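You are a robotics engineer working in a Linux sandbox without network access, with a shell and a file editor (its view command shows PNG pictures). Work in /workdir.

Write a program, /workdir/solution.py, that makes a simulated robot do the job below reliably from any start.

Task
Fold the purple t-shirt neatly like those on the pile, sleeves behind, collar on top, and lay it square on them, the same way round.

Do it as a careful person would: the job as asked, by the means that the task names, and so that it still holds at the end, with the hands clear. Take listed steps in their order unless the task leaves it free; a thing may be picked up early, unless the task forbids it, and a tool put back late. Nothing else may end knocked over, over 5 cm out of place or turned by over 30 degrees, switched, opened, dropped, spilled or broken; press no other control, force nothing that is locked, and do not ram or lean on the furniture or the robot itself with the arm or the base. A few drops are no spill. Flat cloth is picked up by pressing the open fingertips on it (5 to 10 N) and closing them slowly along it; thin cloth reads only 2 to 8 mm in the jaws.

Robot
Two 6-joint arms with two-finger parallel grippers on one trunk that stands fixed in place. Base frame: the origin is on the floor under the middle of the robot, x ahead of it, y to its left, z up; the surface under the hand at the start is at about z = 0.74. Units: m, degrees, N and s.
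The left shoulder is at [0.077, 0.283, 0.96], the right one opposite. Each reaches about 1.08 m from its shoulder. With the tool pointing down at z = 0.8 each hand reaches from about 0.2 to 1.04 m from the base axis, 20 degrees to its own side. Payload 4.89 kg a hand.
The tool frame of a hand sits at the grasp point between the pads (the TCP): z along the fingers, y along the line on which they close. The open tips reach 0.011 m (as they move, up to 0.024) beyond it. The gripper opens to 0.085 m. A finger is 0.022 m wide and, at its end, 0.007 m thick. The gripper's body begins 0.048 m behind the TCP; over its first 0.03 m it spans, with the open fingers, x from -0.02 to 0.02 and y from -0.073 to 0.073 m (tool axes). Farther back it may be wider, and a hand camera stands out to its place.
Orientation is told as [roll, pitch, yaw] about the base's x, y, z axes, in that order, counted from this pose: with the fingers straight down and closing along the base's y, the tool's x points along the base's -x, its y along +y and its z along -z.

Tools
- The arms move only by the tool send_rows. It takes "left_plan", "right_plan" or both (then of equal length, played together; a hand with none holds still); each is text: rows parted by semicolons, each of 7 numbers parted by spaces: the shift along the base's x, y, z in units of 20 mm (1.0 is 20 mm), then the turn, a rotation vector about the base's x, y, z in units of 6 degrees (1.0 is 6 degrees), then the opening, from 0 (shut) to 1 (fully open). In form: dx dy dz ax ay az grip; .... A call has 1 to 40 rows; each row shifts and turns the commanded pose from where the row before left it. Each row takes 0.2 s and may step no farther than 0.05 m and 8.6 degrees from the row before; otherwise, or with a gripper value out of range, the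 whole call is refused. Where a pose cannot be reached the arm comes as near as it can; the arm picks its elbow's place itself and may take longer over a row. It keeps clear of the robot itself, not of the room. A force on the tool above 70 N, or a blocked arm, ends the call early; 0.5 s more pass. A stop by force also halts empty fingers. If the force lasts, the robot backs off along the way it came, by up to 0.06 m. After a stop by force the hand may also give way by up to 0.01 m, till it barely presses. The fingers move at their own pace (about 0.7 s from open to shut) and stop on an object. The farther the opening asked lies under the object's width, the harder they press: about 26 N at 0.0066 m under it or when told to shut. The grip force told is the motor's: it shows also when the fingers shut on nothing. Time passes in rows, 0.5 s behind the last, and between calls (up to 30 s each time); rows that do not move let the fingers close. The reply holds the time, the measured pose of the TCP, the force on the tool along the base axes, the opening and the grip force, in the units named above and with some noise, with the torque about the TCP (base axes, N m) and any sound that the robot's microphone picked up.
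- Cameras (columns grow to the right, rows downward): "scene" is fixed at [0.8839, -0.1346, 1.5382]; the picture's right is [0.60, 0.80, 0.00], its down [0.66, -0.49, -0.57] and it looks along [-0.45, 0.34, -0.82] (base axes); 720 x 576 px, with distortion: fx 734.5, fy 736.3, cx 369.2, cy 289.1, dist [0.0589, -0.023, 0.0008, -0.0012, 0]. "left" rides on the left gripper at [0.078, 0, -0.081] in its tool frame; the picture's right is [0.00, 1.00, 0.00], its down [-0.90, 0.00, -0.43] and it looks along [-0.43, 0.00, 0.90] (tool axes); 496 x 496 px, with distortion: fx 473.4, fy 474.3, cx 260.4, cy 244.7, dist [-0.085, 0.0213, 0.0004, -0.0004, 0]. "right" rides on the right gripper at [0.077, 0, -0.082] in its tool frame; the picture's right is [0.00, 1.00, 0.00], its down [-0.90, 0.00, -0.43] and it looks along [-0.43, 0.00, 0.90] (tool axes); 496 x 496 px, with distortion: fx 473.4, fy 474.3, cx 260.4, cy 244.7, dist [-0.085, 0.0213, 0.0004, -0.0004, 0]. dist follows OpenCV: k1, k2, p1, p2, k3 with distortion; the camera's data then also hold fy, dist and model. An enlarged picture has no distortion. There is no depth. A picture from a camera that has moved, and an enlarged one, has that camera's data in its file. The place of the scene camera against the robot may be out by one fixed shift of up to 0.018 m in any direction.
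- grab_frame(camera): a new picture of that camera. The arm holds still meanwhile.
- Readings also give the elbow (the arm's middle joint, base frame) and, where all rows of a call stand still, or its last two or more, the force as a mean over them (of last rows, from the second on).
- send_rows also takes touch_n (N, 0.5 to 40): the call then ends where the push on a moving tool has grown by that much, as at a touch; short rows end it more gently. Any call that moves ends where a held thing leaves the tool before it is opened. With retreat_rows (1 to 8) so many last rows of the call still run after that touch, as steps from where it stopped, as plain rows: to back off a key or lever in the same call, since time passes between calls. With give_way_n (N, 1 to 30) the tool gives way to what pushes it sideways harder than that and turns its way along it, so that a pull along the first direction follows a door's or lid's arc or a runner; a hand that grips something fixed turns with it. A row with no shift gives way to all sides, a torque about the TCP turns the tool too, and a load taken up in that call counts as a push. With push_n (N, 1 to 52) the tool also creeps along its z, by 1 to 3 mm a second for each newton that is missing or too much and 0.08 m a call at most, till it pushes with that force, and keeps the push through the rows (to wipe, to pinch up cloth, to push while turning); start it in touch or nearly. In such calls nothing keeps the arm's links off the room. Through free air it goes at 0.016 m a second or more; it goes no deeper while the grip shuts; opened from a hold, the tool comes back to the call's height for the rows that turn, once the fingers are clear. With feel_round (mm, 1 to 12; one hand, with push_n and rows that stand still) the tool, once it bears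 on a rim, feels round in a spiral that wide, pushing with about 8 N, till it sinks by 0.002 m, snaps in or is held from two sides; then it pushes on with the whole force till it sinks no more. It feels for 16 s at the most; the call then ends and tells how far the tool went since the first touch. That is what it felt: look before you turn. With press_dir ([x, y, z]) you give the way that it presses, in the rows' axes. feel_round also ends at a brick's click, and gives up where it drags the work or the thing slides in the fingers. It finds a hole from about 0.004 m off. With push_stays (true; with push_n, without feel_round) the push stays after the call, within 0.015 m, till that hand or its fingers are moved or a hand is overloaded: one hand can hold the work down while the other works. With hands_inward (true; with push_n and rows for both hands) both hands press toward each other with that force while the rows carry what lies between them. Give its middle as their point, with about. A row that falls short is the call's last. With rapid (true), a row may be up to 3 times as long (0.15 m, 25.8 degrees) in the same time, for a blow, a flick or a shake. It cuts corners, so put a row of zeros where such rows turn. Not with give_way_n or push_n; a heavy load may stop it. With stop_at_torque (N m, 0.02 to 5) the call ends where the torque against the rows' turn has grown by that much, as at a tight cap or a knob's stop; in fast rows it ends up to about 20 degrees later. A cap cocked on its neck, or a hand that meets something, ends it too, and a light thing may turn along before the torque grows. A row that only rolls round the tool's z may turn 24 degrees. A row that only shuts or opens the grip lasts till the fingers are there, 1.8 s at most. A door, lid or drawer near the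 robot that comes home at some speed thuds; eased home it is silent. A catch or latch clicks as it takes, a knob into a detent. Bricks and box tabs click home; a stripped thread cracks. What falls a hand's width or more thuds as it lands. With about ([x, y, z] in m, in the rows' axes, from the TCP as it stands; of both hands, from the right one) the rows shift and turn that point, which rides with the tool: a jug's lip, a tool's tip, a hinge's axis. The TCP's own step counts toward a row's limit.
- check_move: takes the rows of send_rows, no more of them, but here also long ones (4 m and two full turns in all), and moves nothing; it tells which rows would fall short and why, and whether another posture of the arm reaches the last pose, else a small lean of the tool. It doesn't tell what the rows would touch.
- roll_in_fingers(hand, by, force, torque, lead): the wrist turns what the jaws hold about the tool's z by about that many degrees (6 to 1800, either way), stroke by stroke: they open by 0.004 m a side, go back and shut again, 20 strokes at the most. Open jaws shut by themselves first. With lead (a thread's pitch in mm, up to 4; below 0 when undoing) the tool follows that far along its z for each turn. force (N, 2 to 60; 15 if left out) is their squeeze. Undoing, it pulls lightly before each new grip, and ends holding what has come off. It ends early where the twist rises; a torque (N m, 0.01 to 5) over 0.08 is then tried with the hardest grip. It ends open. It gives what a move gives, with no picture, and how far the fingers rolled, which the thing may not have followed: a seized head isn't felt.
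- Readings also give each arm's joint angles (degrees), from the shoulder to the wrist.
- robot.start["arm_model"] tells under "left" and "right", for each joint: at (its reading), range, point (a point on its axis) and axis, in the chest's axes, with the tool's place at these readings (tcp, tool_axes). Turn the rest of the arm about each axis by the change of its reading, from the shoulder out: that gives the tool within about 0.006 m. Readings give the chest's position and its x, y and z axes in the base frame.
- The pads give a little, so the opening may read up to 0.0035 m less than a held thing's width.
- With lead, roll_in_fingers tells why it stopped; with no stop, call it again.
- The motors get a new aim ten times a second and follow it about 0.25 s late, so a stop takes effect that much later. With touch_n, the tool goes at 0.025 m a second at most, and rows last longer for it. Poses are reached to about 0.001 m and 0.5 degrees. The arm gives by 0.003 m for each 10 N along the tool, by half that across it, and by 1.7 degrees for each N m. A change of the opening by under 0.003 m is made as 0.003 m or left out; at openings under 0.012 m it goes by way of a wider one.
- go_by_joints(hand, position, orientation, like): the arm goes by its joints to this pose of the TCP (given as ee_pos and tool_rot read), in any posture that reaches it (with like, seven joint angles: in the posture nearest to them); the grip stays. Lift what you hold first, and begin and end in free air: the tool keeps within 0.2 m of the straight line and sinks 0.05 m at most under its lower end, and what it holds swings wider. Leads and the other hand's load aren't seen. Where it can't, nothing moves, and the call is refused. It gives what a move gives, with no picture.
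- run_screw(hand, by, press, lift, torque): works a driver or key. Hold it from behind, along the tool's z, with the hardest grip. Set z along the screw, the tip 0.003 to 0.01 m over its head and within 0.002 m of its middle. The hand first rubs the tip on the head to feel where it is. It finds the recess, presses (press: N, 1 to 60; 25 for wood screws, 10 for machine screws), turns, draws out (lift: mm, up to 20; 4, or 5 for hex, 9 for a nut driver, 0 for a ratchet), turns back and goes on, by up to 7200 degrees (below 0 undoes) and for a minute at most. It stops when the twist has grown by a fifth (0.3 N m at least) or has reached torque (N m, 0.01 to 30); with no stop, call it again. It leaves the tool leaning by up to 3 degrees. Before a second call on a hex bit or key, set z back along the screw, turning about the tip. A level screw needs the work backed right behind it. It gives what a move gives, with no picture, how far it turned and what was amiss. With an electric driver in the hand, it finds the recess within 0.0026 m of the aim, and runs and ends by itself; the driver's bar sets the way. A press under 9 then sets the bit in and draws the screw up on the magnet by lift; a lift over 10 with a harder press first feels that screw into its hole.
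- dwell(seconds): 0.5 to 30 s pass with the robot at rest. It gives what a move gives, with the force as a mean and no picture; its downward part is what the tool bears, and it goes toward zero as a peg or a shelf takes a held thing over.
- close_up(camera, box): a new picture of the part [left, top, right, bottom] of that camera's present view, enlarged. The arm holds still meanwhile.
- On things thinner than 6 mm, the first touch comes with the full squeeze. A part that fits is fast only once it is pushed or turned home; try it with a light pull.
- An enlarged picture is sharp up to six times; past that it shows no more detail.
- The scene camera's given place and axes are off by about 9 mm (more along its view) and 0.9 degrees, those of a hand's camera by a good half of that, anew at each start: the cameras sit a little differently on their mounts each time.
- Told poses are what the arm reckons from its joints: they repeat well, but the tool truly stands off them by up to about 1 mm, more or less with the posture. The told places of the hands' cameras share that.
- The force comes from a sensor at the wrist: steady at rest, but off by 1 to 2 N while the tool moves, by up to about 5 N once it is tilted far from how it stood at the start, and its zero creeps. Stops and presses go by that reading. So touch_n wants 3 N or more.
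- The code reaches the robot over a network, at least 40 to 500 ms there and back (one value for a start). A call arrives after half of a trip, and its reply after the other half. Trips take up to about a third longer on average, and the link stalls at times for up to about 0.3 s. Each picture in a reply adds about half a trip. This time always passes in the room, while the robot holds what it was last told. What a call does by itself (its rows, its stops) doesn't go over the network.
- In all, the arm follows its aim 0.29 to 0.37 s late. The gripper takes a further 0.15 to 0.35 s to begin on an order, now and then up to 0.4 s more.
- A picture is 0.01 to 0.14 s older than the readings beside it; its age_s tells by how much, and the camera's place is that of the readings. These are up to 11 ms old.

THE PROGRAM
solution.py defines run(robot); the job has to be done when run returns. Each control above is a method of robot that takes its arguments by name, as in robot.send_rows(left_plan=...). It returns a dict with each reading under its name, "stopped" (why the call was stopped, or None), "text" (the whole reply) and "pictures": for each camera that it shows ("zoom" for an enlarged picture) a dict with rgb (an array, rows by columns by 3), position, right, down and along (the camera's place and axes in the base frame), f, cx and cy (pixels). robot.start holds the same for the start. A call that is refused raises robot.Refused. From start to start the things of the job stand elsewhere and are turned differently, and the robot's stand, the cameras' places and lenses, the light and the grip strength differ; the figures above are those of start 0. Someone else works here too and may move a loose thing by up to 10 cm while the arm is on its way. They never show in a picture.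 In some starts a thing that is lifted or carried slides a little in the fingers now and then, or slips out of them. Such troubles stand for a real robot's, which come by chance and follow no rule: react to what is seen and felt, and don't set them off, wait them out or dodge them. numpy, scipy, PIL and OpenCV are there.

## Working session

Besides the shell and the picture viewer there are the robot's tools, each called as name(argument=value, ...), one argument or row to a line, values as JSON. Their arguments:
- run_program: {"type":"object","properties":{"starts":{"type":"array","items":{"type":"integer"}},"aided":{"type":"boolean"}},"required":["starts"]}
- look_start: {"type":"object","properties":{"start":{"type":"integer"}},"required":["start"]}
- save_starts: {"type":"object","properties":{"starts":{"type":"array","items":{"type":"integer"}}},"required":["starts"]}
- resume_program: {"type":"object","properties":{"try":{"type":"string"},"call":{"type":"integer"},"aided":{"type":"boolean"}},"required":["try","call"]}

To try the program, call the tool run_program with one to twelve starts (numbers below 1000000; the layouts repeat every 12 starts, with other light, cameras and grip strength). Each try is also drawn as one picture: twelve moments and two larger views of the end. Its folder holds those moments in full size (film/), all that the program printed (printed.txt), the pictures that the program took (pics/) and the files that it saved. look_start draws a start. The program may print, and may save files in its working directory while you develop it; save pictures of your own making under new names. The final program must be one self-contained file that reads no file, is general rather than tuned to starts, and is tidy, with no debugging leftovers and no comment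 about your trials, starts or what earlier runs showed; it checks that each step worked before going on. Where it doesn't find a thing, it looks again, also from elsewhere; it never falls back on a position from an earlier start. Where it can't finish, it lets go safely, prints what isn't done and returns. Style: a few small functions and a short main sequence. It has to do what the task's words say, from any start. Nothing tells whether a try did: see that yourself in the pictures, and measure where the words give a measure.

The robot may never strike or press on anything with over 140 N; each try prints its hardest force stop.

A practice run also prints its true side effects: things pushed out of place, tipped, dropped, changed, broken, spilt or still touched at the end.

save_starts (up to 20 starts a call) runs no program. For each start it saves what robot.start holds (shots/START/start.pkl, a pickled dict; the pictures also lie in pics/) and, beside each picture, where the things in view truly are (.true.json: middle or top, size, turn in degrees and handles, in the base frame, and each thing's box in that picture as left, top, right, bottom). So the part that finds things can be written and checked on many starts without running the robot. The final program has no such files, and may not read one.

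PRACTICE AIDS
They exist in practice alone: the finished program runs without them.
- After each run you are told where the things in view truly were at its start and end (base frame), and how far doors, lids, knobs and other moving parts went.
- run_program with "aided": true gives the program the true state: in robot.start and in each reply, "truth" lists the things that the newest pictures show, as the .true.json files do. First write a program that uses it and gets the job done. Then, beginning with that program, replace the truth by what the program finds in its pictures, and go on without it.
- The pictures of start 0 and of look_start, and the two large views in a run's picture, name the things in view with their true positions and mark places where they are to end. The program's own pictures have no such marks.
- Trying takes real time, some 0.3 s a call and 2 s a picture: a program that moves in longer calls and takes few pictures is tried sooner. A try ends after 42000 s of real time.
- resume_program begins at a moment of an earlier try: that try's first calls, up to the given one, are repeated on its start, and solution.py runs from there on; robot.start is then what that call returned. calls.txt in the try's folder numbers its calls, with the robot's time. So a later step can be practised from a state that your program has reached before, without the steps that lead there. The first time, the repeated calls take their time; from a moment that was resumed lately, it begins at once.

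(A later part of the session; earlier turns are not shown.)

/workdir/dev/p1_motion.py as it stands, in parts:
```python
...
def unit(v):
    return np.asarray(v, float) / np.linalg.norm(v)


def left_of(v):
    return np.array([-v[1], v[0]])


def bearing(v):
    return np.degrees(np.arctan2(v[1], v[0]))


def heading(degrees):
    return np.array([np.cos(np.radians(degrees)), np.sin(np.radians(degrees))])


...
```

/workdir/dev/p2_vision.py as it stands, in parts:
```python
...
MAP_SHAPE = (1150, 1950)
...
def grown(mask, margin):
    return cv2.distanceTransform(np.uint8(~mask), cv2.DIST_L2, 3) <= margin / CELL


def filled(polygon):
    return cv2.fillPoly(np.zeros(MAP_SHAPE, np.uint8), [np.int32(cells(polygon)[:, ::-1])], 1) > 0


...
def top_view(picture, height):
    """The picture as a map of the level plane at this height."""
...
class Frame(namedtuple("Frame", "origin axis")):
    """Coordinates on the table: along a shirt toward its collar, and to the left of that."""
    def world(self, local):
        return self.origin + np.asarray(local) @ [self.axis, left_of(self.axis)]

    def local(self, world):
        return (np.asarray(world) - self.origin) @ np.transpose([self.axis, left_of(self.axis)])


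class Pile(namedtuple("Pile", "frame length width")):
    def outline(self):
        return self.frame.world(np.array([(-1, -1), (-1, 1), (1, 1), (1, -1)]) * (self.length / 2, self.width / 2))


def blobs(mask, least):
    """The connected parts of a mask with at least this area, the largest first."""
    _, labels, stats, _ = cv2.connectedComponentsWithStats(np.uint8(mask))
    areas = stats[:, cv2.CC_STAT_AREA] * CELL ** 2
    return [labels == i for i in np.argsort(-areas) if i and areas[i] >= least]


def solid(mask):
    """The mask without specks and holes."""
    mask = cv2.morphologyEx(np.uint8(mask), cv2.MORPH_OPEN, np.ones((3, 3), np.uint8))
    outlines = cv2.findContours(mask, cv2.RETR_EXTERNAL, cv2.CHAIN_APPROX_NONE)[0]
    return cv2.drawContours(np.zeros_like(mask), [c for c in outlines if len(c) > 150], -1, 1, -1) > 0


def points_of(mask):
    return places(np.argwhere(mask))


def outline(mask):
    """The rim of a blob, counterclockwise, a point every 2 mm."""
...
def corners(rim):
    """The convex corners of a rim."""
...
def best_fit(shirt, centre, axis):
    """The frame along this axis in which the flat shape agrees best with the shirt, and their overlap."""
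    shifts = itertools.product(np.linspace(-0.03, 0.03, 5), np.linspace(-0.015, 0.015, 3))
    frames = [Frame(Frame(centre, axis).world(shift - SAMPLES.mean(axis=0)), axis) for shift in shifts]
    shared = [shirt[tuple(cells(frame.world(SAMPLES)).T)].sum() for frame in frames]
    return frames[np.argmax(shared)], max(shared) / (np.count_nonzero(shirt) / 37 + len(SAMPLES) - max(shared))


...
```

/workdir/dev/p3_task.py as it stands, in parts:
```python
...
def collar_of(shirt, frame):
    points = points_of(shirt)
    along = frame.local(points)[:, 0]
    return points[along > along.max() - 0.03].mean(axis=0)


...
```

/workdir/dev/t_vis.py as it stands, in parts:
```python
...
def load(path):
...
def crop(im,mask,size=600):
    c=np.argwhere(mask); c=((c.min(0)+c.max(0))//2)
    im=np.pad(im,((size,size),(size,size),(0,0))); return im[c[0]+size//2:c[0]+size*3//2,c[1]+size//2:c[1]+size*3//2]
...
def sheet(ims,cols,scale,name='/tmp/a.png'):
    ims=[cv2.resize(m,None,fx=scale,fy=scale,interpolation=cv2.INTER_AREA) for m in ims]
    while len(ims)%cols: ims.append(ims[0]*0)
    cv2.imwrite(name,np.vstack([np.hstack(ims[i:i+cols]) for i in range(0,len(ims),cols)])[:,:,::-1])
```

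```bash
cd /workdir/dev; cat > t_collar.py <<'E'
exec(open('/workdir/dev/t_vis.py').read()); exec(open('p3_task.py').read()); import re,pickle,os
if not os.path.exists('/tmp/flat.pkl'):
  D=[]
  for run in('017','019','020'):
    for d in sorted(glob.glob(f'/workdir/runs/{run}_start*'),key=lambda d:int(d.split('start')[-1])):
        L=open(d+'/log.txt').read().split('\n'); n=[float(x) for x in re.findall(r'-?\d+\.\d*',[l for l in L if l.startswith('## table')][0])]
        pm=grown(filled(Pile(Frame(np.array(n[:2]),unit(n[2:4])),n[4],n[5]).outline()),0.025)
        for i,l in enumerate(L):
            kind='flat' if ' flat' in l and l.startswith('## spread') else 'side1' if l.startswith('## side -1') else 'strip' if l.startswith('## hem') else 'bundle' if l.startswith('## stack') else None
            if not kind: continue
            tags=[m.group(1) for m in (re.match(r'\[\d+ (v\d+_\w+-?\d*_left)\]',x) for x in L[:i]) if m]
            P=load(d+'/'+tags[-1]); v=top_view(P,0.745); B=blobs(solid(v.purple&~pm),0.012)
            T=[t for t in P['truth'] if t['name']=='purple t-shirt'] if isinstance(P['truth'],list) else []
            if B and T and not (B[0]&grown(~v.seen,0.004)).any(): D.append((d[-3:],kind,np.packbits(B[0]),T[0],crop(v.rgb,B[0],520)))
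  pickle.dump(D,open('/tmp/flat.pkl','wb'))
D=pickle.load(open('/tmp/flat.pkl','rb'))
def tips(shirt,frame):
    found=[c.place for c in corners(outline(shirt))]
    pairs=[(a+b)/2 for a,b in itertools.combinations(found,2) if 0.08<abs((a-b)@left_of(frame.axis))<0.12 and abs((a-b)@frame.axis)<0.035]
    return max(pairs,key=lambda p:frame.local(p)[0],default=None)
from scipy.spatial import cKDTree
HALF=[(-0.024,0.075),(-0.012,0.062),(0,0.051),(-0.008,0.037),(-0.013,0.018)]
NECK=np.array(HALF+[(a,-b) for a,b in HALF])
def chamfer(shirt,frame):
    rim=outline(shirt); top=frame.local(rim)[:,0].max(); tree=cKDTree(rim); c0=frame.local(rim[frame.local(rim)[:,0]>top-0.03].mean(0))[1]
    best=None
    for turn in range(-18,19,3):
        pts=Frame(np.zeros(2),heading(bearing(frame.axis)+turn)).world(NECK)
        C=frame.world(np.array(list(itertools.product(top+np.arange(-0.018,0.007,0.002),c0+np.arange(-0.04,0.041,0.002)))))
        e=tree.query(C[:,None]+pts)[0].mean(1)
        if best is None or e.min()<best[0]: best=e.min(),C[e.argmin()],turn
    return best
for kind in('flat','side1','strip','bundle'):
    R=[]
    for name,k,bits,T,im in D:
        if k!=kind: continue
        sh=np.unpackbits(bits)[:MAP_SHAPE[0]*MAP_SHAPE[1]].reshape(MAP_SHAPE)>0; F=Frame(np.array(T['neck'][:2]),np.array([-1.,0]))
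        t=tips(sh,F); c=chamfer(sh,F)
        R.append((int(name),F.local(collar_of(sh,F))[1]*1000,F.local(t)[1]*1000 if t is not None and F.local(t)[0]>-0.03 else np.nan,F.local(c[1])[1]*1000,c[0]*1000,c[2]))
    R=np.array(R); print(kind,len(R),'mean',np.nanmean(R[:,1:],0).round(1),'sd',np.nanstd(R[:,1:],0).round(1),'nan',np.isnan(R[:,2]).sum())
    print([r.round().tolist() for r in R if not abs(r[2])<6 or abs(r[3])>6])
    if kind=='flat': print('turn',R[:,5])
E
python3 t_collar.py
```

```text
flat 33 mean [ 6.6 -1.2 -1.3  3.  -2.2] sd [11.9  3.5  8.   0.9  4.4] nan 3
[[206.0, 6.0, 2.0, 15.0, 4.0, 3.0], [208.0, -5.0, nan, 24.0, 5.0, 12.0], [209.0, -6.0, -7.0, -10.0, 2.0, 0.0], [209.0, 6.0, nan, 11.0, 5.0, 3.0], [211.0, 28.0, 6.0, -1.0, 4.0, -9.0], [212.0, 3.0, 2.0, 14.0, 4.0, 3.0], [213.0, -7.0, -7.0, -7.0, 2.0, 0.0], [214.0, 8.0, nan, -11.0, 4.0, -6.0], [215.0, 3.0, -4.0, -6.0, 3.0, -3.0], [216.0, -5.0, -2.0, -16.0, 4.0, -3.0], [217.0, -0.0, -6.0, -8.0, 3.0, -3.0], [220.0, 5.0, -3.0, -6.0, 2.0, -3.0], [226.0, 4.0, 3.0, -6.0, 4.0, -3.0], [227.0, -3.0, -7.0, -11.0, 3.0, -3.0]]
turn [  3.  -3.   0.   3.  -3.  12.   0.   3.   0.  -9.   3.   0.  -6.  -6.
  -3.  -3.  -3.   0.  -9.   0.  -3.  -3.  -6. -12.  -3.  -6.  -9.   0.
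  -3.   0.   0.  -3.  -3.]
side1 32 mean [ 3.6 -0.8 -3.6  2.8 -2.4] sd [12.8  5.   7.3  0.9  4.7] nan 0
[[193.0, 9.0, 6.0, -7.0, 4.0, -6.0], [194.0, 3.0, -6.0, -6.0, 2.0, -3.0], [200.0, -14.0, -5.0, -21.0, 4.0, -3.0], [202.0, 26.0, -3.0, -10.0, 4.0, -12.0], [203.0, 1.0, -5.0, -6.0, 2.0, -3.0], [208.0, -10.0, 19.0, 10.0, 5.0, 9.0], [209.0, -11.0, -7.0, -6.0, 2.0, 0.0], [211.0, 27.0, 6.0, -3.0, 3.0, -9.0], [212.0, 1.0, 4.0, 21.0, 4.0, 9.0], [213.0, -9.0, -5.0, -9.0, 2.0, 0.0], [215.0, -0.0, -4.0, -8.0, 3.0, -3.0], [216.0, -9.0, 1.0, -16.0, 4.0, -3.0], [217.0, -5.0, -4.0, -7.0, 3.0, 0.0], [222.0, 15.0, -6.0, -7.0, 2.0, -6.0], [225.0, -7.0, -3.0, -7.0, 2.0, 0.0], [227.0, -4.0, -8.0, -12.0, 2.0, -3.0]]
strip 31 mean [ 4.5 -1.4  0.4  3.  -1.6] sd [14.1  5.1 10.2  1.2  5.4] nan 0
[[193.0, 10.0, 5.0, -7.0, 5.0, -9.0], [194.0, 5.0, -7.0, -7.0, 2.0, -3.0], [198.0, 1.0, -5.0, -6.0, 2.0, -3.0], [200.0, -16.0, -6.0, -17.0, 4.0, 0.0], [201.0, -4.0, -5.0, -7.0, 2.0, 0.0], [202.0, 14.0, -6.0, 7.0, 5.0, -3.0], [208.0, -14.0, 18.0, 21.0, 4.0, 15.0], [209.0, -18.0, -6.0, -7.0, 2.0, 3.0], [211.0, 30.0, 7.0, 15.0, 5.0, -6.0], [216.0, -6.0, 0.0, -14.0, 4.0, -3.0], [218.0, 30.0, -0.0, 6.0, 3.0, -9.0], [219.0, 11.0, 1.0, 12.0, 4.0, 0.0], [222.0, 14.0, -8.0, -9.0, 1.0, -9.0], [223.0, 28.0, 2.0, 32.0, 5.0, 0.0], [226.0, 8.0, 3.0, 16.0, 5.0, 3.0], [227.0, 2.0, -8.0, -7.0, 2.0, -3.0]]
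bundle 46 mean [ 4.5 -1.9 -1.7  3.1 -2.4] sd [22.   4.6  8.7  1.   7.3] nan 2
[[193.0, 16.0, 4.0, 7.0, 5.0, -3.0], [194.0, -1.0, -7.0, -8.0, 1.0, -3.0], [198.0, -1.0, -5.0, -8.0, 2.0, -3.0], [200.0, -33.0, -6.0, -19.0, 4.0, 6.0], [201.0, 35.0, -5.0, -9.0, 2.0, -12.0], [202.0, 12.0, -5.0, 7.0, 5.0, -3.0], [204.0, -61.0, nan, -21.0, 6.0, 15.0], [205.0, 4.0, -7.0, 5.0, 3.0, 0.0], [207.0, 48.0, nan, 7.0, 5.0, -18.0], [208.0, -14.0, 20.0, 14.0, 4.0, 12.0], [213.0, -5.0, -5.0, -9.0, 2.0, 0.0], [215.0, -6.0, -4.0, -6.0, 2.0, 0.0], [216.0, -5.0, 1.0, -14.0, 4.0, -3.0], [222.0, 5.0, -8.0, -7.0, 2.0, -6.0], [223.0, 28.0, 3.0, 37.0, 5.0, 3.0], [225.0, -3.0, -9.0, -4.0, 2.0, 0.0], [227.0, -5.0, -8.0, -14.0, 3.0, -3.0]]
```

```bash
cd /workdir/dev; cat > t_true.py <<'E'
"""true geometry of the bundle on the table and on the pile (mm, in the true top shirt's frame)"""
import json,glob,re,sys,numpy as np
def tr(f,name): return [t for t in (json.load(open(f)).get('truth') or []) if t['name']==name]
for run in sys.argv[1].split(','):
  R=[]
  for d in sorted(glob.glob(f'/workdir/runs/{run}_start*'),key=lambda d:int(d.split('start')[-1])):
    L=open(d+'/log.txt').read(); a=sorted(glob.glob(d+'/v???_hem_left.json')); b=sorted(glob.glob(d+'/v???_done_right.json'))
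    if not a or not b or '## back' in L: continue
    P=max((t for f in glob.glob(d+'/v0??_init_*.json') for t in tr(f,'folded purple t-shirt')),key=lambda t:t['centre'][2])
    m=re.findall(r'## measure \[(.*?)\]',L)[1].split(); ang=np.radians(float(m[3])); y=np.radians(P['yaw']+90)
    A=tr(a[0],'purple t-shirt')[0]; B=tr(b[0],'purple t-shirt')[0]
    def loc(p,o,g): return 1000*(np.array(p)[...,:2]-o[:2])@np.array([[np.cos(g),np.sin(g)],[-np.sin(g),np.cos(g)]]).T
    ca=loc(A['corners'],A['neck'],ang); ha=loc(A['own_corners'][:2],A['neck'],ang)
    cb=loc(B['corners'],P['centre'],y); nb=loc(B['neck'],P['centre'],y); hb=loc(B['own_corners'][:2],P['centre'],y); mb=loc(B['centre'],P['centre'],y)
    near=cb[np.argsort(cb[:,0])[:2]]; far=cb[np.argsort(cb[:,0])[2:]]
    r=[1000*float(m[0]),-np.sort(ca[:,0])[:2].mean(),-ha[:,0].mean(),nb[0]-near[:,0].mean(),nb[0]-hb[:,0].mean(),*nb,*mb,*near[np.argsort(near[:,1])].ravel(),*far[np.argsort(far[:,1])].ravel(),1000*(B['top_z']-0.782),1000*(A['top_z']-0.74)]; R.append(r)
    print(d[-3:],'L %d table: neck-fold %d neck-hem %3d | pile: neck-fold %d neck-hem %3d | neck %3d %3d mid %3d %3d near %4d %4d, %4d %3d far %3d %4d, %3d %3d h %d (%d)'%tuple(np.round(r)))
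  print('mean',np.mean(R,0).round().astype(int).tolist())
E
python3 t_true.py 017,019,020
```

```text
192 L 219 table: neck-fold 214 neck-hem  35 | pile: neck-fold 127 neck-hem -56 | neck  19 -91 mid -34 -29 near  -87 -110, -130  48 far  91  -80,  86  81 h 61 (53)
193 L 215 table: neck-fold 210 neck-hem  35 | pile: neck-fold 185 neck-hem  25 | neck  94  15 mid -16  -8 near  -95 -112,  -86  86 far 106  -70,  76  93 h 45 (45)
194 L 222 table: neck-fold 215 neck-hem  28 | pile: neck-fold 205 neck-hem  16 | neck 102   4 mid  -8  -3 near -100  -86, -104  90 far  81  -87,  90  85 h 37 (37)
198 L 226 table: neck-fold 211 neck-hem  44 | pile: neck-fold 193 neck-hem  15 | neck 104  -4 mid  -1   1 near  -82 -102,  -98 104 far 105  -89,  88  94 h 33 (40)
201 L 222 table: neck-fold 218 neck-hem  31 | pile: neck-fold 204 neck-hem  13 | neck 110  14 mid   2   0 near  -90  -95,  -98 102 far  97  -99,  89 104 h 36 (39)
202 L 221 table: neck-fold 215 neck-hem  37 | pile: neck-fold 182 neck-hem   4 | neck  87  10 mid  -4   2 near  -96  -82,  -94  91 far  93  -82, 106  73 h 45 (34)
203 L 224 table: neck-fold 221 neck-hem  33 | pile: neck-fold 209 neck-hem  19 | neck 111   5 mid  -5   5 near -102  -76,  -95  97 far  91  -88, 103  75 h 40 (37)
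mean [221, 215, 35, 186, 5, 89, -7, -9, -4, -93, -95, -101, 88, 95, -85, 91, 86, 42, 41]
206 L 222 table: neck-fold 219 neck-hem  42 | pile: neck-fold 198 neck-hem  15 | neck  84   4 mid -22  -2 near -118  -75, -108  90 far  74  -79,  95  72 h 43 (50)
208 L 225 table: neck-fold 222 neck-hem  56 | pile: neck-fold 209 neck-hem  37 | neck 105  -5 mid -14  -3 near -103  -81, -106  93 far  85  -81, 102  66 h 45 (48)
212 L 221 table: neck-fold 221 neck-hem  51 | pile: neck-fold 206 neck-hem  32 | neck  99  21 mid -15  -4 near -104  -84, -111  91 far  82  -98, 104  66 h 49 (46)
mean [223, 221, 50, 204, 28, 96, 7, -17, -3, -108, -80, -108, 91, 80, -86, 100, 68, 46, 48]
216 L 214 table: neck-fold 205 neck-hem  52 | pile: neck-fold 170 neck-hem   8 | neck  77 -23 mid -14  -8 near  -92 -109,  -94  93 far 105  -68,  99  67 h 43 (51)
218 L 234 table: neck-fold 216 neck-hem  48 | pile: neck-fold 207 neck-hem  33 | neck  99  38 mid -15   6 near -112  -80, -105  92 far  99  -77, 104  83 h 37 (54)
219 L 222 table: neck-fold 213 neck-hem  42 | pile: neck-fold 199 neck-hem  30 | neck 105  23 mid -10   1 near  -89 -100,  -97  94 far 100  -71,  95  89 h 42 (46)
220 L 221 table: neck-fold 208 neck-hem  25 | pile: neck-fold 194 neck-hem   9 | neck 103  17 mid  -2  -5 near  -88  -91,  -95  81 far  99  -89, 109  71 h 37 (45)
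221 L 217 table: neck-fold 200 neck-hem  34 | pile: neck-fold 157 neck-hem -14 | neck  67  26 mid  -7   8 near -101  -83,  -80  93 far  93  -66, 101  88 h 49 (59)
222 L 219 table: neck-fold 206 neck-hem  32 | pile: neck-fold 200 neck-hem  18 | neck 105   0 mid  -5   5 near -104  -69,  -86 105 far  94  -77, 107  72 h 37 (41)
223 L 223 table: neck-fold 214 neck-hem  32 | pile: neck-fold 198 neck-hem  16 | neck 106  23 mid  -3  -5 near  -90  -92,  -93  83 far 101  -87, 112  52 h 37 (46)
224 L 215 table: neck-fold 206 neck-hem  18 | pile: neck-fold 190 neck-hem  -5 | neck 100  -5 mid   3 -10 near  -85  -98,  -95  63 far 108  -86, 104  81 h 39 (44)
225 L 214 table: neck-fold 206 neck-hem  17 | pile: neck-fold 196 neck-hem  -2 | neck  97  18 mid  -8  -9 near  -93  -98, -104  81 far  99  -91, 108  76 h 44 (48)
226 L 222 table: neck-fold 218 neck-hem  39 | pile: neck-fold 197 neck-hem  20 | neck 112  12 mid   1  -3 near  -77 -103,  -94  73 far 114  -79, 116  71 h 41 (47)
227 L 220 table: neck-fold 216 neck-hem  27 | pile: neck-fold 202 neck-hem  12 | neck  98 -12 mid -13  -9 near -101  -97, -106  86 far  89  -87, 103  78 h 40 (39)
mean [220, 210, 33, 192, 11, 97, 10, -7, -3, -94, -93, -95, 86, 100, -80, 105, 75, 41, 47]
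```

```bash
cd /workdir/dev; python3 t_grasp.py 020 >/dev/null; cp /tmp/a.png /tmp/b.png; python3 - <<'E'
import cv2,glob,numpy as np
d='/workdir/runs/020_start221/'
fs=[sorted(glob.glob(d+p))[0] for p in('v???_spread1_left.png','v???_side-1_left.png','v???_hem_left.png','v???_lift_left.png','v???_over_left.png','v???_over_right.png')]+[sorted(glob.glob(d+'v???_done_right.png'))[-1]]
row=np.hstack([cv2.resize(cv2.imread(f),(262,262),interpolation=cv2.INTER_AREA) for f in fs]); b=cv2.imread('/tmp/b.png')
row=np.pad(row,((0,0),(0,b.shape[1]-row.shape[1]),(0,0))); cv2.imwrite('/tmp/a.png',np.vstack([b,row]))
E
grep -A16 "## stack" ../runs/020_start221/log.txt | grep send | cut -c1-200 | head -9
```

```text
[90 send14 t=179.4 real=2460] l: [0.476, 0.116, 0.839] [-30, 37, 70] F=[-0.6, -0.3, 0.1] w=0.0692 r: [0.442, -0.031, 0.838] [-26, 0, 81] F=[0.5, -0.1, -1.0] w=0.0704 
[91 send2 t=180.5 real=2463] l: [0.476, 0.117, 0.785] [-31, 38, 70] F=[-0.2, 0.0, 0.5] w=0.0692 r: [0.442, -0.031, 0.784] [-26, 0, 81] F=[0.3, -0.4, -0.6] w=0.0704 
[92 send31 t=187.4 real=2788] l: [0.505, 0.102, 0.764] [-32, 38, 70] F=[-7.4, -3.8, 19.9] w=0.0076 r: [0.475, -0.035, 0.766] [-27, 0, 81] F=[2.8, -0.7, 14.5] w=0.0072 
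[93 send4 t=188.9 real=2888] l: [0.562, 0.104, 0.828] [1, 38, 81] F=[-1.0, -2.4, 0.6] w=0.0064 r: [0.53, -0.046, 0.836] [1, 0, 81] F=[0.7, 1.3, -0.1] w=0.0068 
[96 send19 t=193.8 real=3114] l: [0.392, -0.492, 0.996] [0, 39, 79] F=[-0.6, -1.4, 1.1] w=0.0064 r: [0.363, -0.642, 1.009] [0, 0, 79] F=[0.0, 1.5, -0.2] w=0.0068 
[99 send16 t=198.1 real=3318] l: [0.559, -0.51, 0.816] [-29, 59, 62] F=[-1.7, -3.7, 2.4] w=0.0064 r: [0.55, -0.676, 0.829] [0, 0, 79] F=[-0.4, 2.7, 0.7] w=0.0068 
[100 send12 t=201.2 real=3417] l: [0.606, -0.483, 0.855] [-31, 60, 61] F=[-0.7, -0.1, 0.4] w=0.0252 r: [0.619, -0.69, 0.869] [0, 0, 79] F=[0.2, -0.4, 0.2] w=0.026 
[101 send3 t=202.6 real=3420] l: [0.606, -0.483, 0.974] [-30, 60, 61] F=[-0.5, 0.1, 0.5] w=0.0252 r: [0.619, -0.69, 0.989] [0, 0, 79] F=[0.2, -0.7, -0.2] w=0.026 
```

View /tmp/a.png

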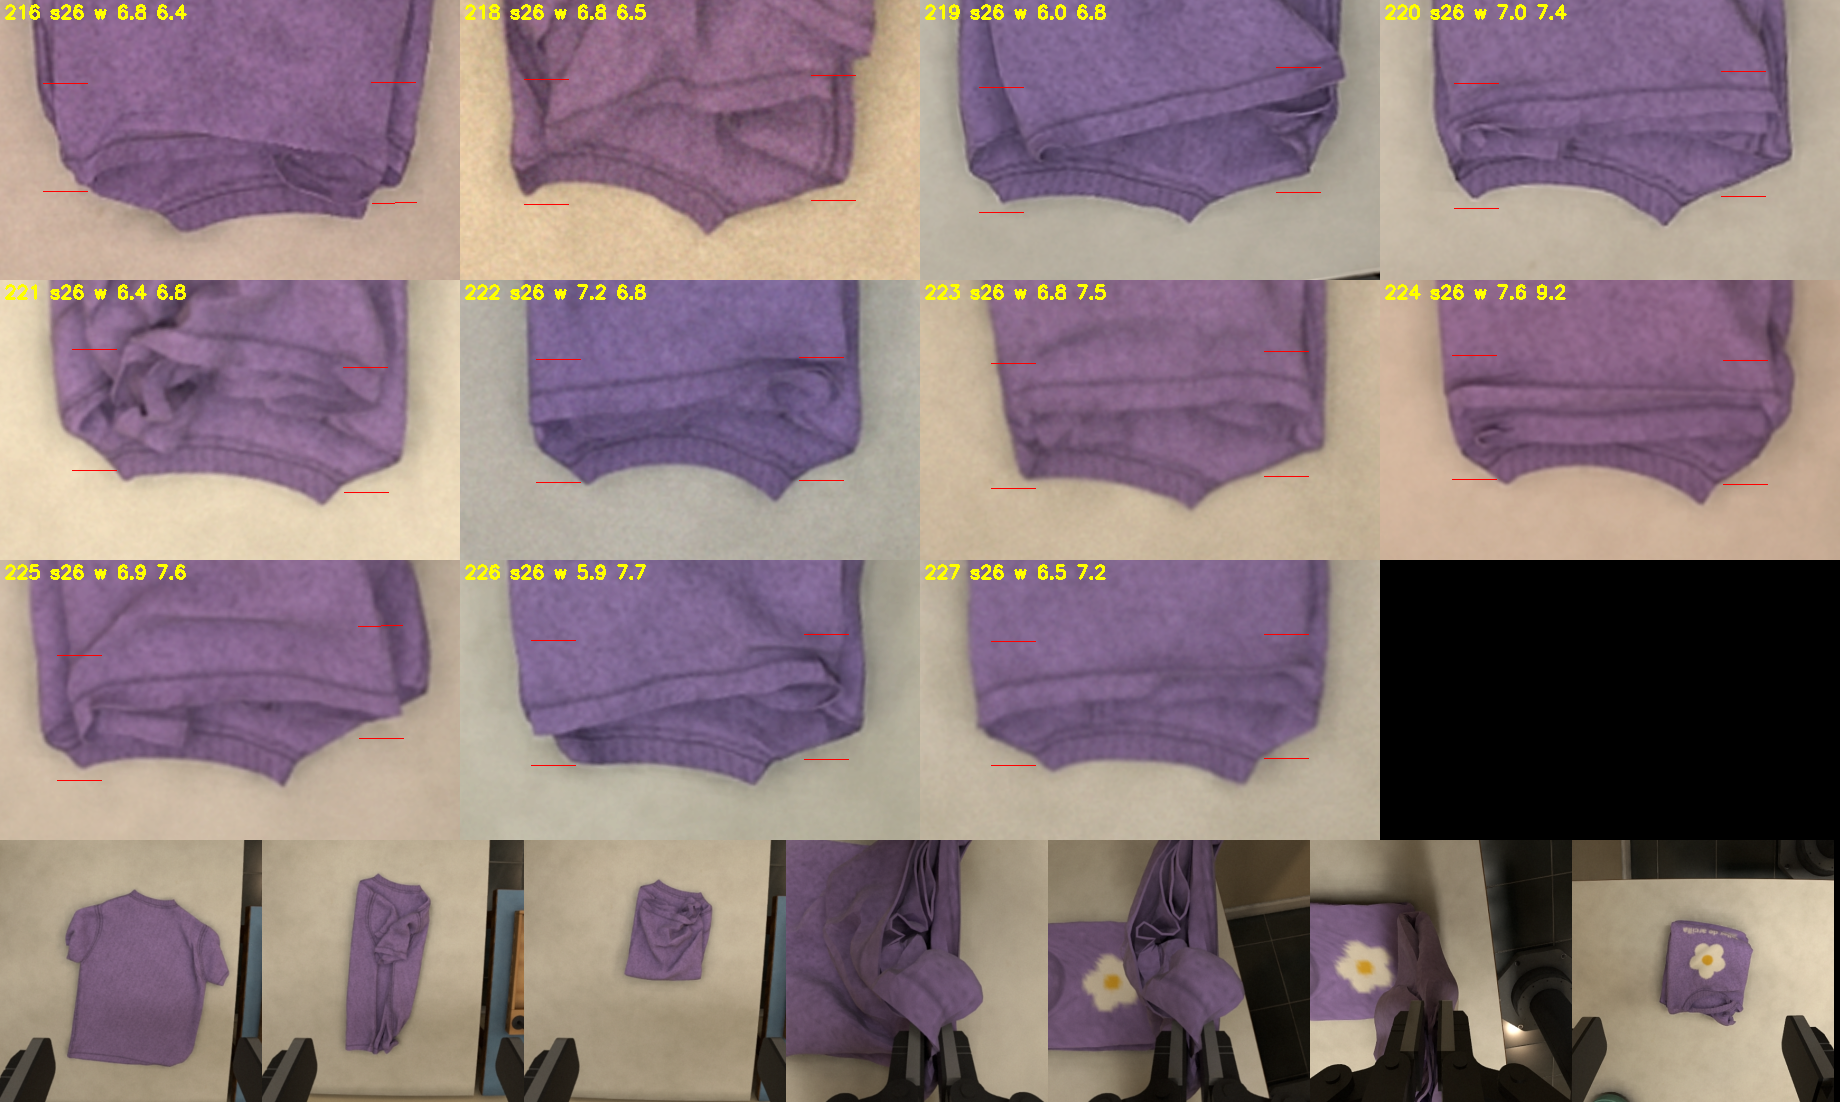

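```bash
cd /workdir/dev; python3 show.py 020 spread0,spread1 all 600 0.5 6; grep -A12 "## spread 0" ../runs/020_start221/log.txt | cut -c1-230 | head -12
```

```text
## spread 0 [-] tips58 Hold(kind='tips', places=[([ 0.528, -0.199]), ([ 0.686 , -0.364])], run=Frame(origin=([ 0.385 , -0.307]), axis=([0.529, 0.848 ])), flips=False)
[40 send16 t=59.6 real=103] l: [0.529, -0.2, 0.824] [0, 0, 44] F=[-0.2, 0.1, 0.1] w=0.038 r: [0.686, -0.365, 0.823] [0, 0, 44] F=[-0.1, -0.3, -0.2] w=0.0384 
[41 send2 t=60.9 real=119] l: [0.528, -0.199, 0.771] [0, 0, 44] F=[0.5, -0.4, 0.5] w=0.0384 r: [0.687, -0.365, 0.771] [0, 0, 44] F=[-0.2, -0.3, 0.9] w=0.0384 
[42 send17 t=64.9 real=260] l: [0.529, -0.2, 0.768] [0, 0, 45] F=[0.6, -0.6, 5.5] w=0.0052 r: [0.687, -0.364, 0.769] [0, 0, 45] F=[-1.2, -0.1, 6.8] w=0.0068 
[43 send13 t=68.3 real=351] l: [0.357, -0.147, 1.211] [0, 0, 58] F=[0.2, -0.4, -0.6] w=0.002 r: [0.539, -0.263, 1.21] [0, 0, 58] F=[-0.1, -0.3, -0.3] w=0.006 
[44 send3 t=70.3 real=402] l: [0.338, -0.136, 1.211] [0, 0, 58] F=[2.1, -1.4, -0.5] w=0.002 r: [0.56, -0.275, 1.212] [0, 0, 58] F=[-1.8, 1.2, -0.1] w=0.0064 stopped in row 2 (left hand): the force on the tool changed by as much as
[45 send18 t=74.6 real=505] l: [0.518, 0.152, 0.776] [0, 0, 58] F=[1.8, -1.9, 0.0] w=0.002 r: [0.738, 0.015, 0.774] [0, 0, 58] F=[-2.3, 0.7, 0.4] w=0.0064 
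[46 send6 t=76.5 real=550] l: [0.487, 0.18, 0.816] [0, 0, 58] F=[-0.1, 0.2, -0.6] w=0.026 r: [0.777, -0.002, 0.814] [0, 0, 58] F=[-0.3, -0.4, -0.7] w=0.0252 
[47 send3 t=77.8 real=553] l: [0.486, 0.18, 0.936] [0, 0, 58] F=[0.2, 0.1, -0.4] w=0.026 r: [0.777, -0.002, 0.934] [0, 0, 58] F=[-0.4, 0.0, -0.2] w=0.0252 
[48 send10 t=80.7 real=559] l: [0.42, 0.419, 1.154] [0, 0, 0] F=[-0.2, 0.1, 0.0] w=0.0852 r: [0.469, -0.095, 1.241] [0, 16, 0] F=[-0.3, -0.3, 0.6] w=0.0848 
[49 v049_spread0_right] {'own_corners': [[0.638, -0.188, 0.743], [0.421, -0.226, 0.751], [0.345, 0.029, 0.762], [0.745, -0.005, 0.741]], 'neck': [0.54, 0.131, 0.742], 'lies_open': 0.72, 'top_z': 0.778}
[50 send8 t=83.4 real=566] l: [0.565, 0.121, 1.239] [0, 16, 0] F=[-0.2, 0.2, 0.6] w=0.0852 r: [0.42, -0.42, 1.154] [0, 0, 0] F=[0.0, -0.3, 0.0] w=0.0848 
```

View /tmp/a.png

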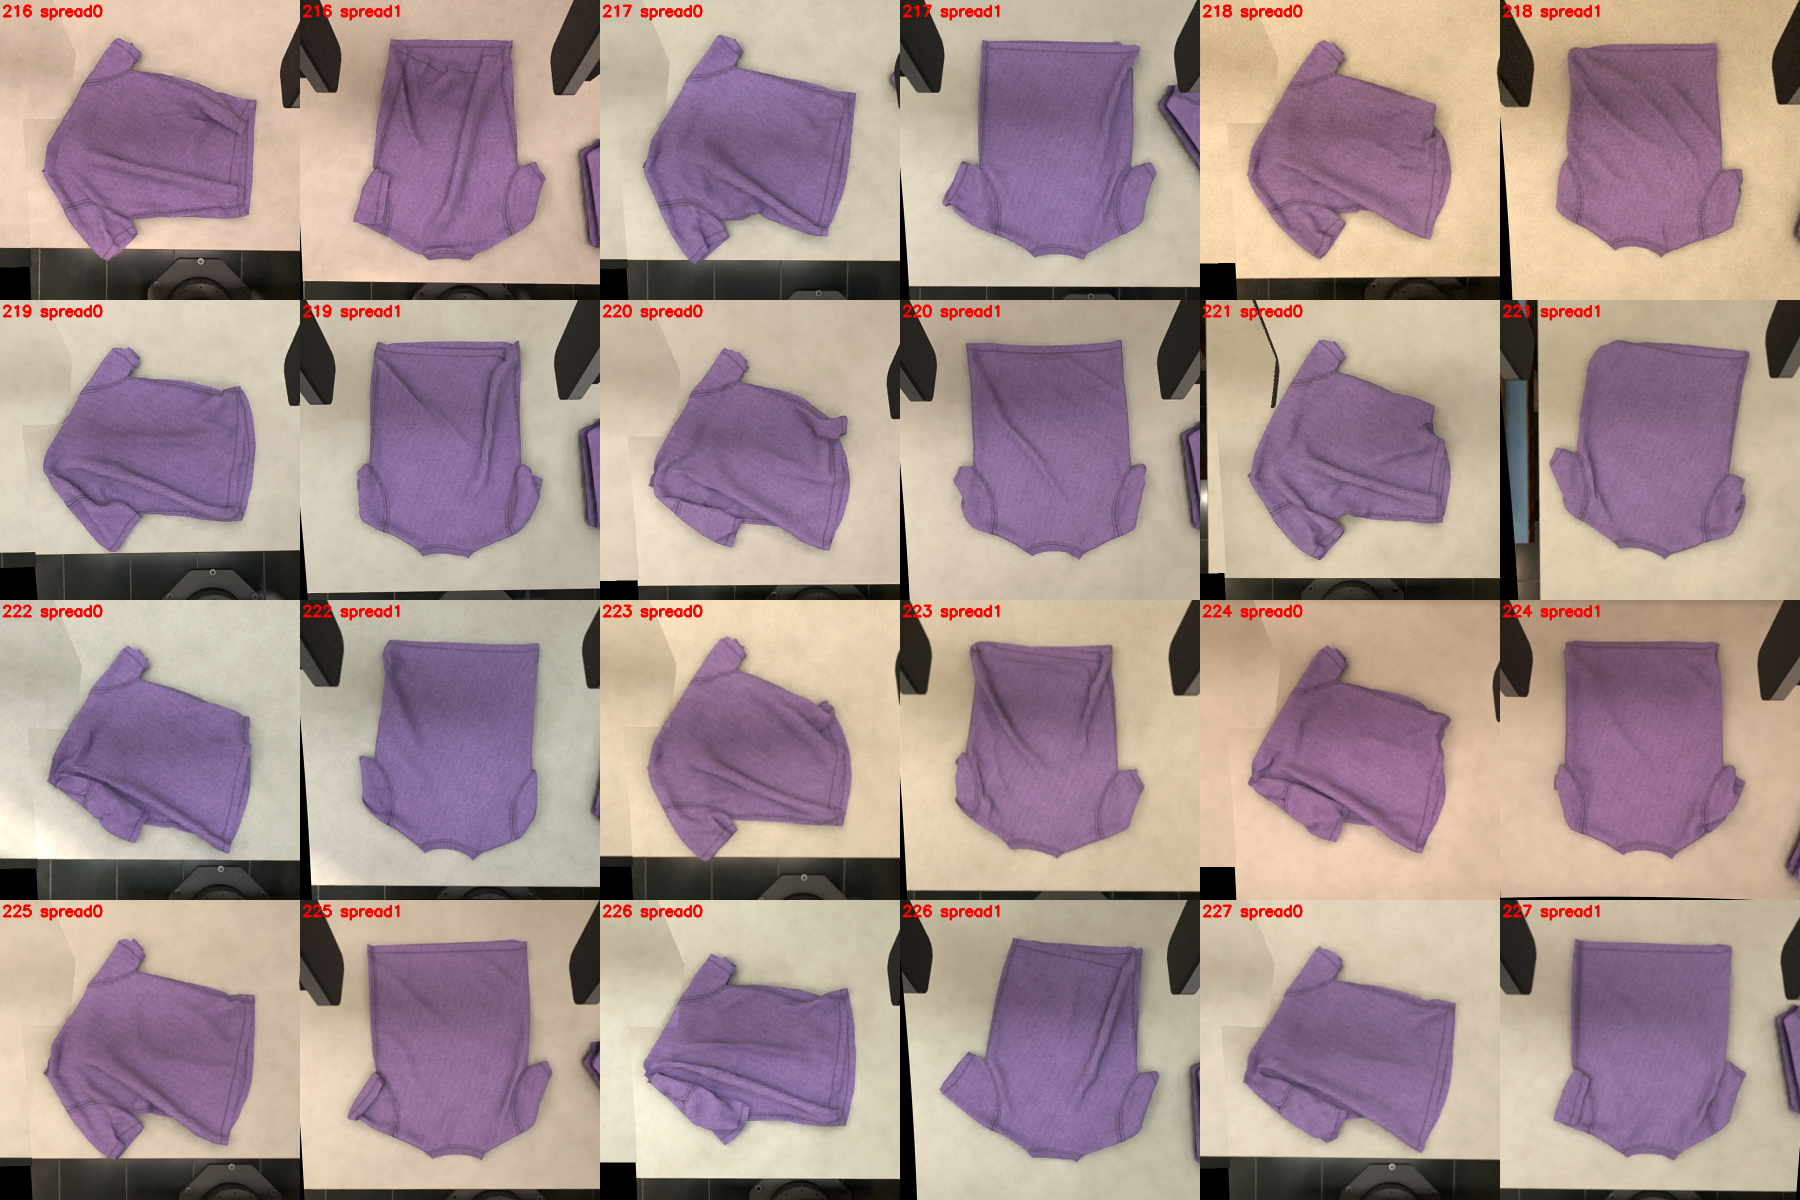

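```bash
cd /workdir/dev; grep -h "## table" ../runs/020_start*/log.txt | sed -E 's/.*width=\([0-9.]+\)\)//' | tr '\n' ';'; echo; cat > t_corner.py <<'E'
exec(open('/workdir/dev/t_vis.py').read()); exec(open('p3_task.py').read()); import pickle
D=pickle.load(open('/tmp/flat.pkl','rb')); ims=[]
for name,k,bits,T,im in D:
    if k!='flat': continue
    sh=np.unpackbits(bits)[:MAP_SHAPE[0]*MAP_SHAPE[1]].reshape(MAP_SHAPE)>0; rim=outline(sh); c=points_of(sh).mean(0)
    F=max((best_fit(sh,c,heading(a)) for a in range(160,205,5)),key=lambda x:x[1])[0]
    idx=[np.argmax(F.local(rim)@(-1,0.8*s)) for s in(1,-1)]; n=len(rim)
    ang=[(bearing(rim[(i-25)%n]-rim[i])-bearing(rim[(i+25)%n]-rim[i]))%360 for i in idx]
    err=[np.linalg.norm(np.array(T['own_corners'])[:2,:2]-rim[i],axis=1).min()*1000 for i in idx]
    print(name,np.round(ang).astype(int),np.round(err).astype(int),end=' | ')
    if max(ang)>98:
        im=np.uint8(np.clip(np.float32(im)*(125/np.median(im[200:300,200:300].mean(2))),0,255))[::-1,::-1][:200].copy(); cv2.putText(im,'%s %d %d'%(name,ang[1],ang[0]),(140,150),0,1,(255,255,0),2); ims.append(im)
sheet(ims,4,0.7)
E
python3 t_corner.py
```

```text
 0.775 0.347 0.593 [0.822 0.082 ]; 0.774 0.449 0.649 [0.924 0.169 ]; 0.775 0.304 0.541 [0.82 0.133]; 0.775 0.403 0.541 [0.878 0.115 ]; 0.774 0.303 0.542 [0.82 0.122]; 0.775 0.300 0.242 [0.82 0.002]; 0.775 0.350 0.643 [0.825 0.152 ]; 0.774 0.401 0.594 [0.876 0.096]; 0.775 0.201 0.542 [0.771 0.04 ]; 0.774 0.351 0.649 [0.826 0.211 ]; 0.774 0.300 0.594 [0.82 0.069]; 0.774 0.349 0.491 [0.824 0.044];
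204 [97 95] [13 10] | 205 [92 78] [9 3] | 205 [92 99] [5 3] | 206 [ 98 101] [18 14] | 207 [ 86 102] [13  6] | 208 [90 89] [10  9] | 209 [100  88] [6 4] | 209 [104 104] [13 28] | 210 [92 86] [ 5 15] | 211 [101  99] [12  3] | 212 [ 86 101] [ 7 20] | 213 [89 87] [12 11] | 214 [ 95 111] [17  7] | 214 [97 91] [ 4 10] | 215 [76 95] [7 6] | 216 [ 97 106] [15 27] | 217 [84 97] [10  7] | 217 [102  98] [4 6] | 218 [ 91 103] [ 7 11] | 218 [104  93] [16 14] | 219 [ 96 102] [10  5] | 220 [88 90] [3 2] | 220 [93 98] [3 7] | 221 [ 90 135] [ 4 31] | 221 [88 97] [30  3] | 222 [ 89 104] [11  3] | 223 [91 96] [3 7] | 223 [ 92 100] [11 12] | 224 [97 99] [6 9] | 224 [82 96] [ 7 16] | 225 [99 90] [ 8 10] | 226 [97 98] [23 11] | 227 [97 93] [18  8] | 
```

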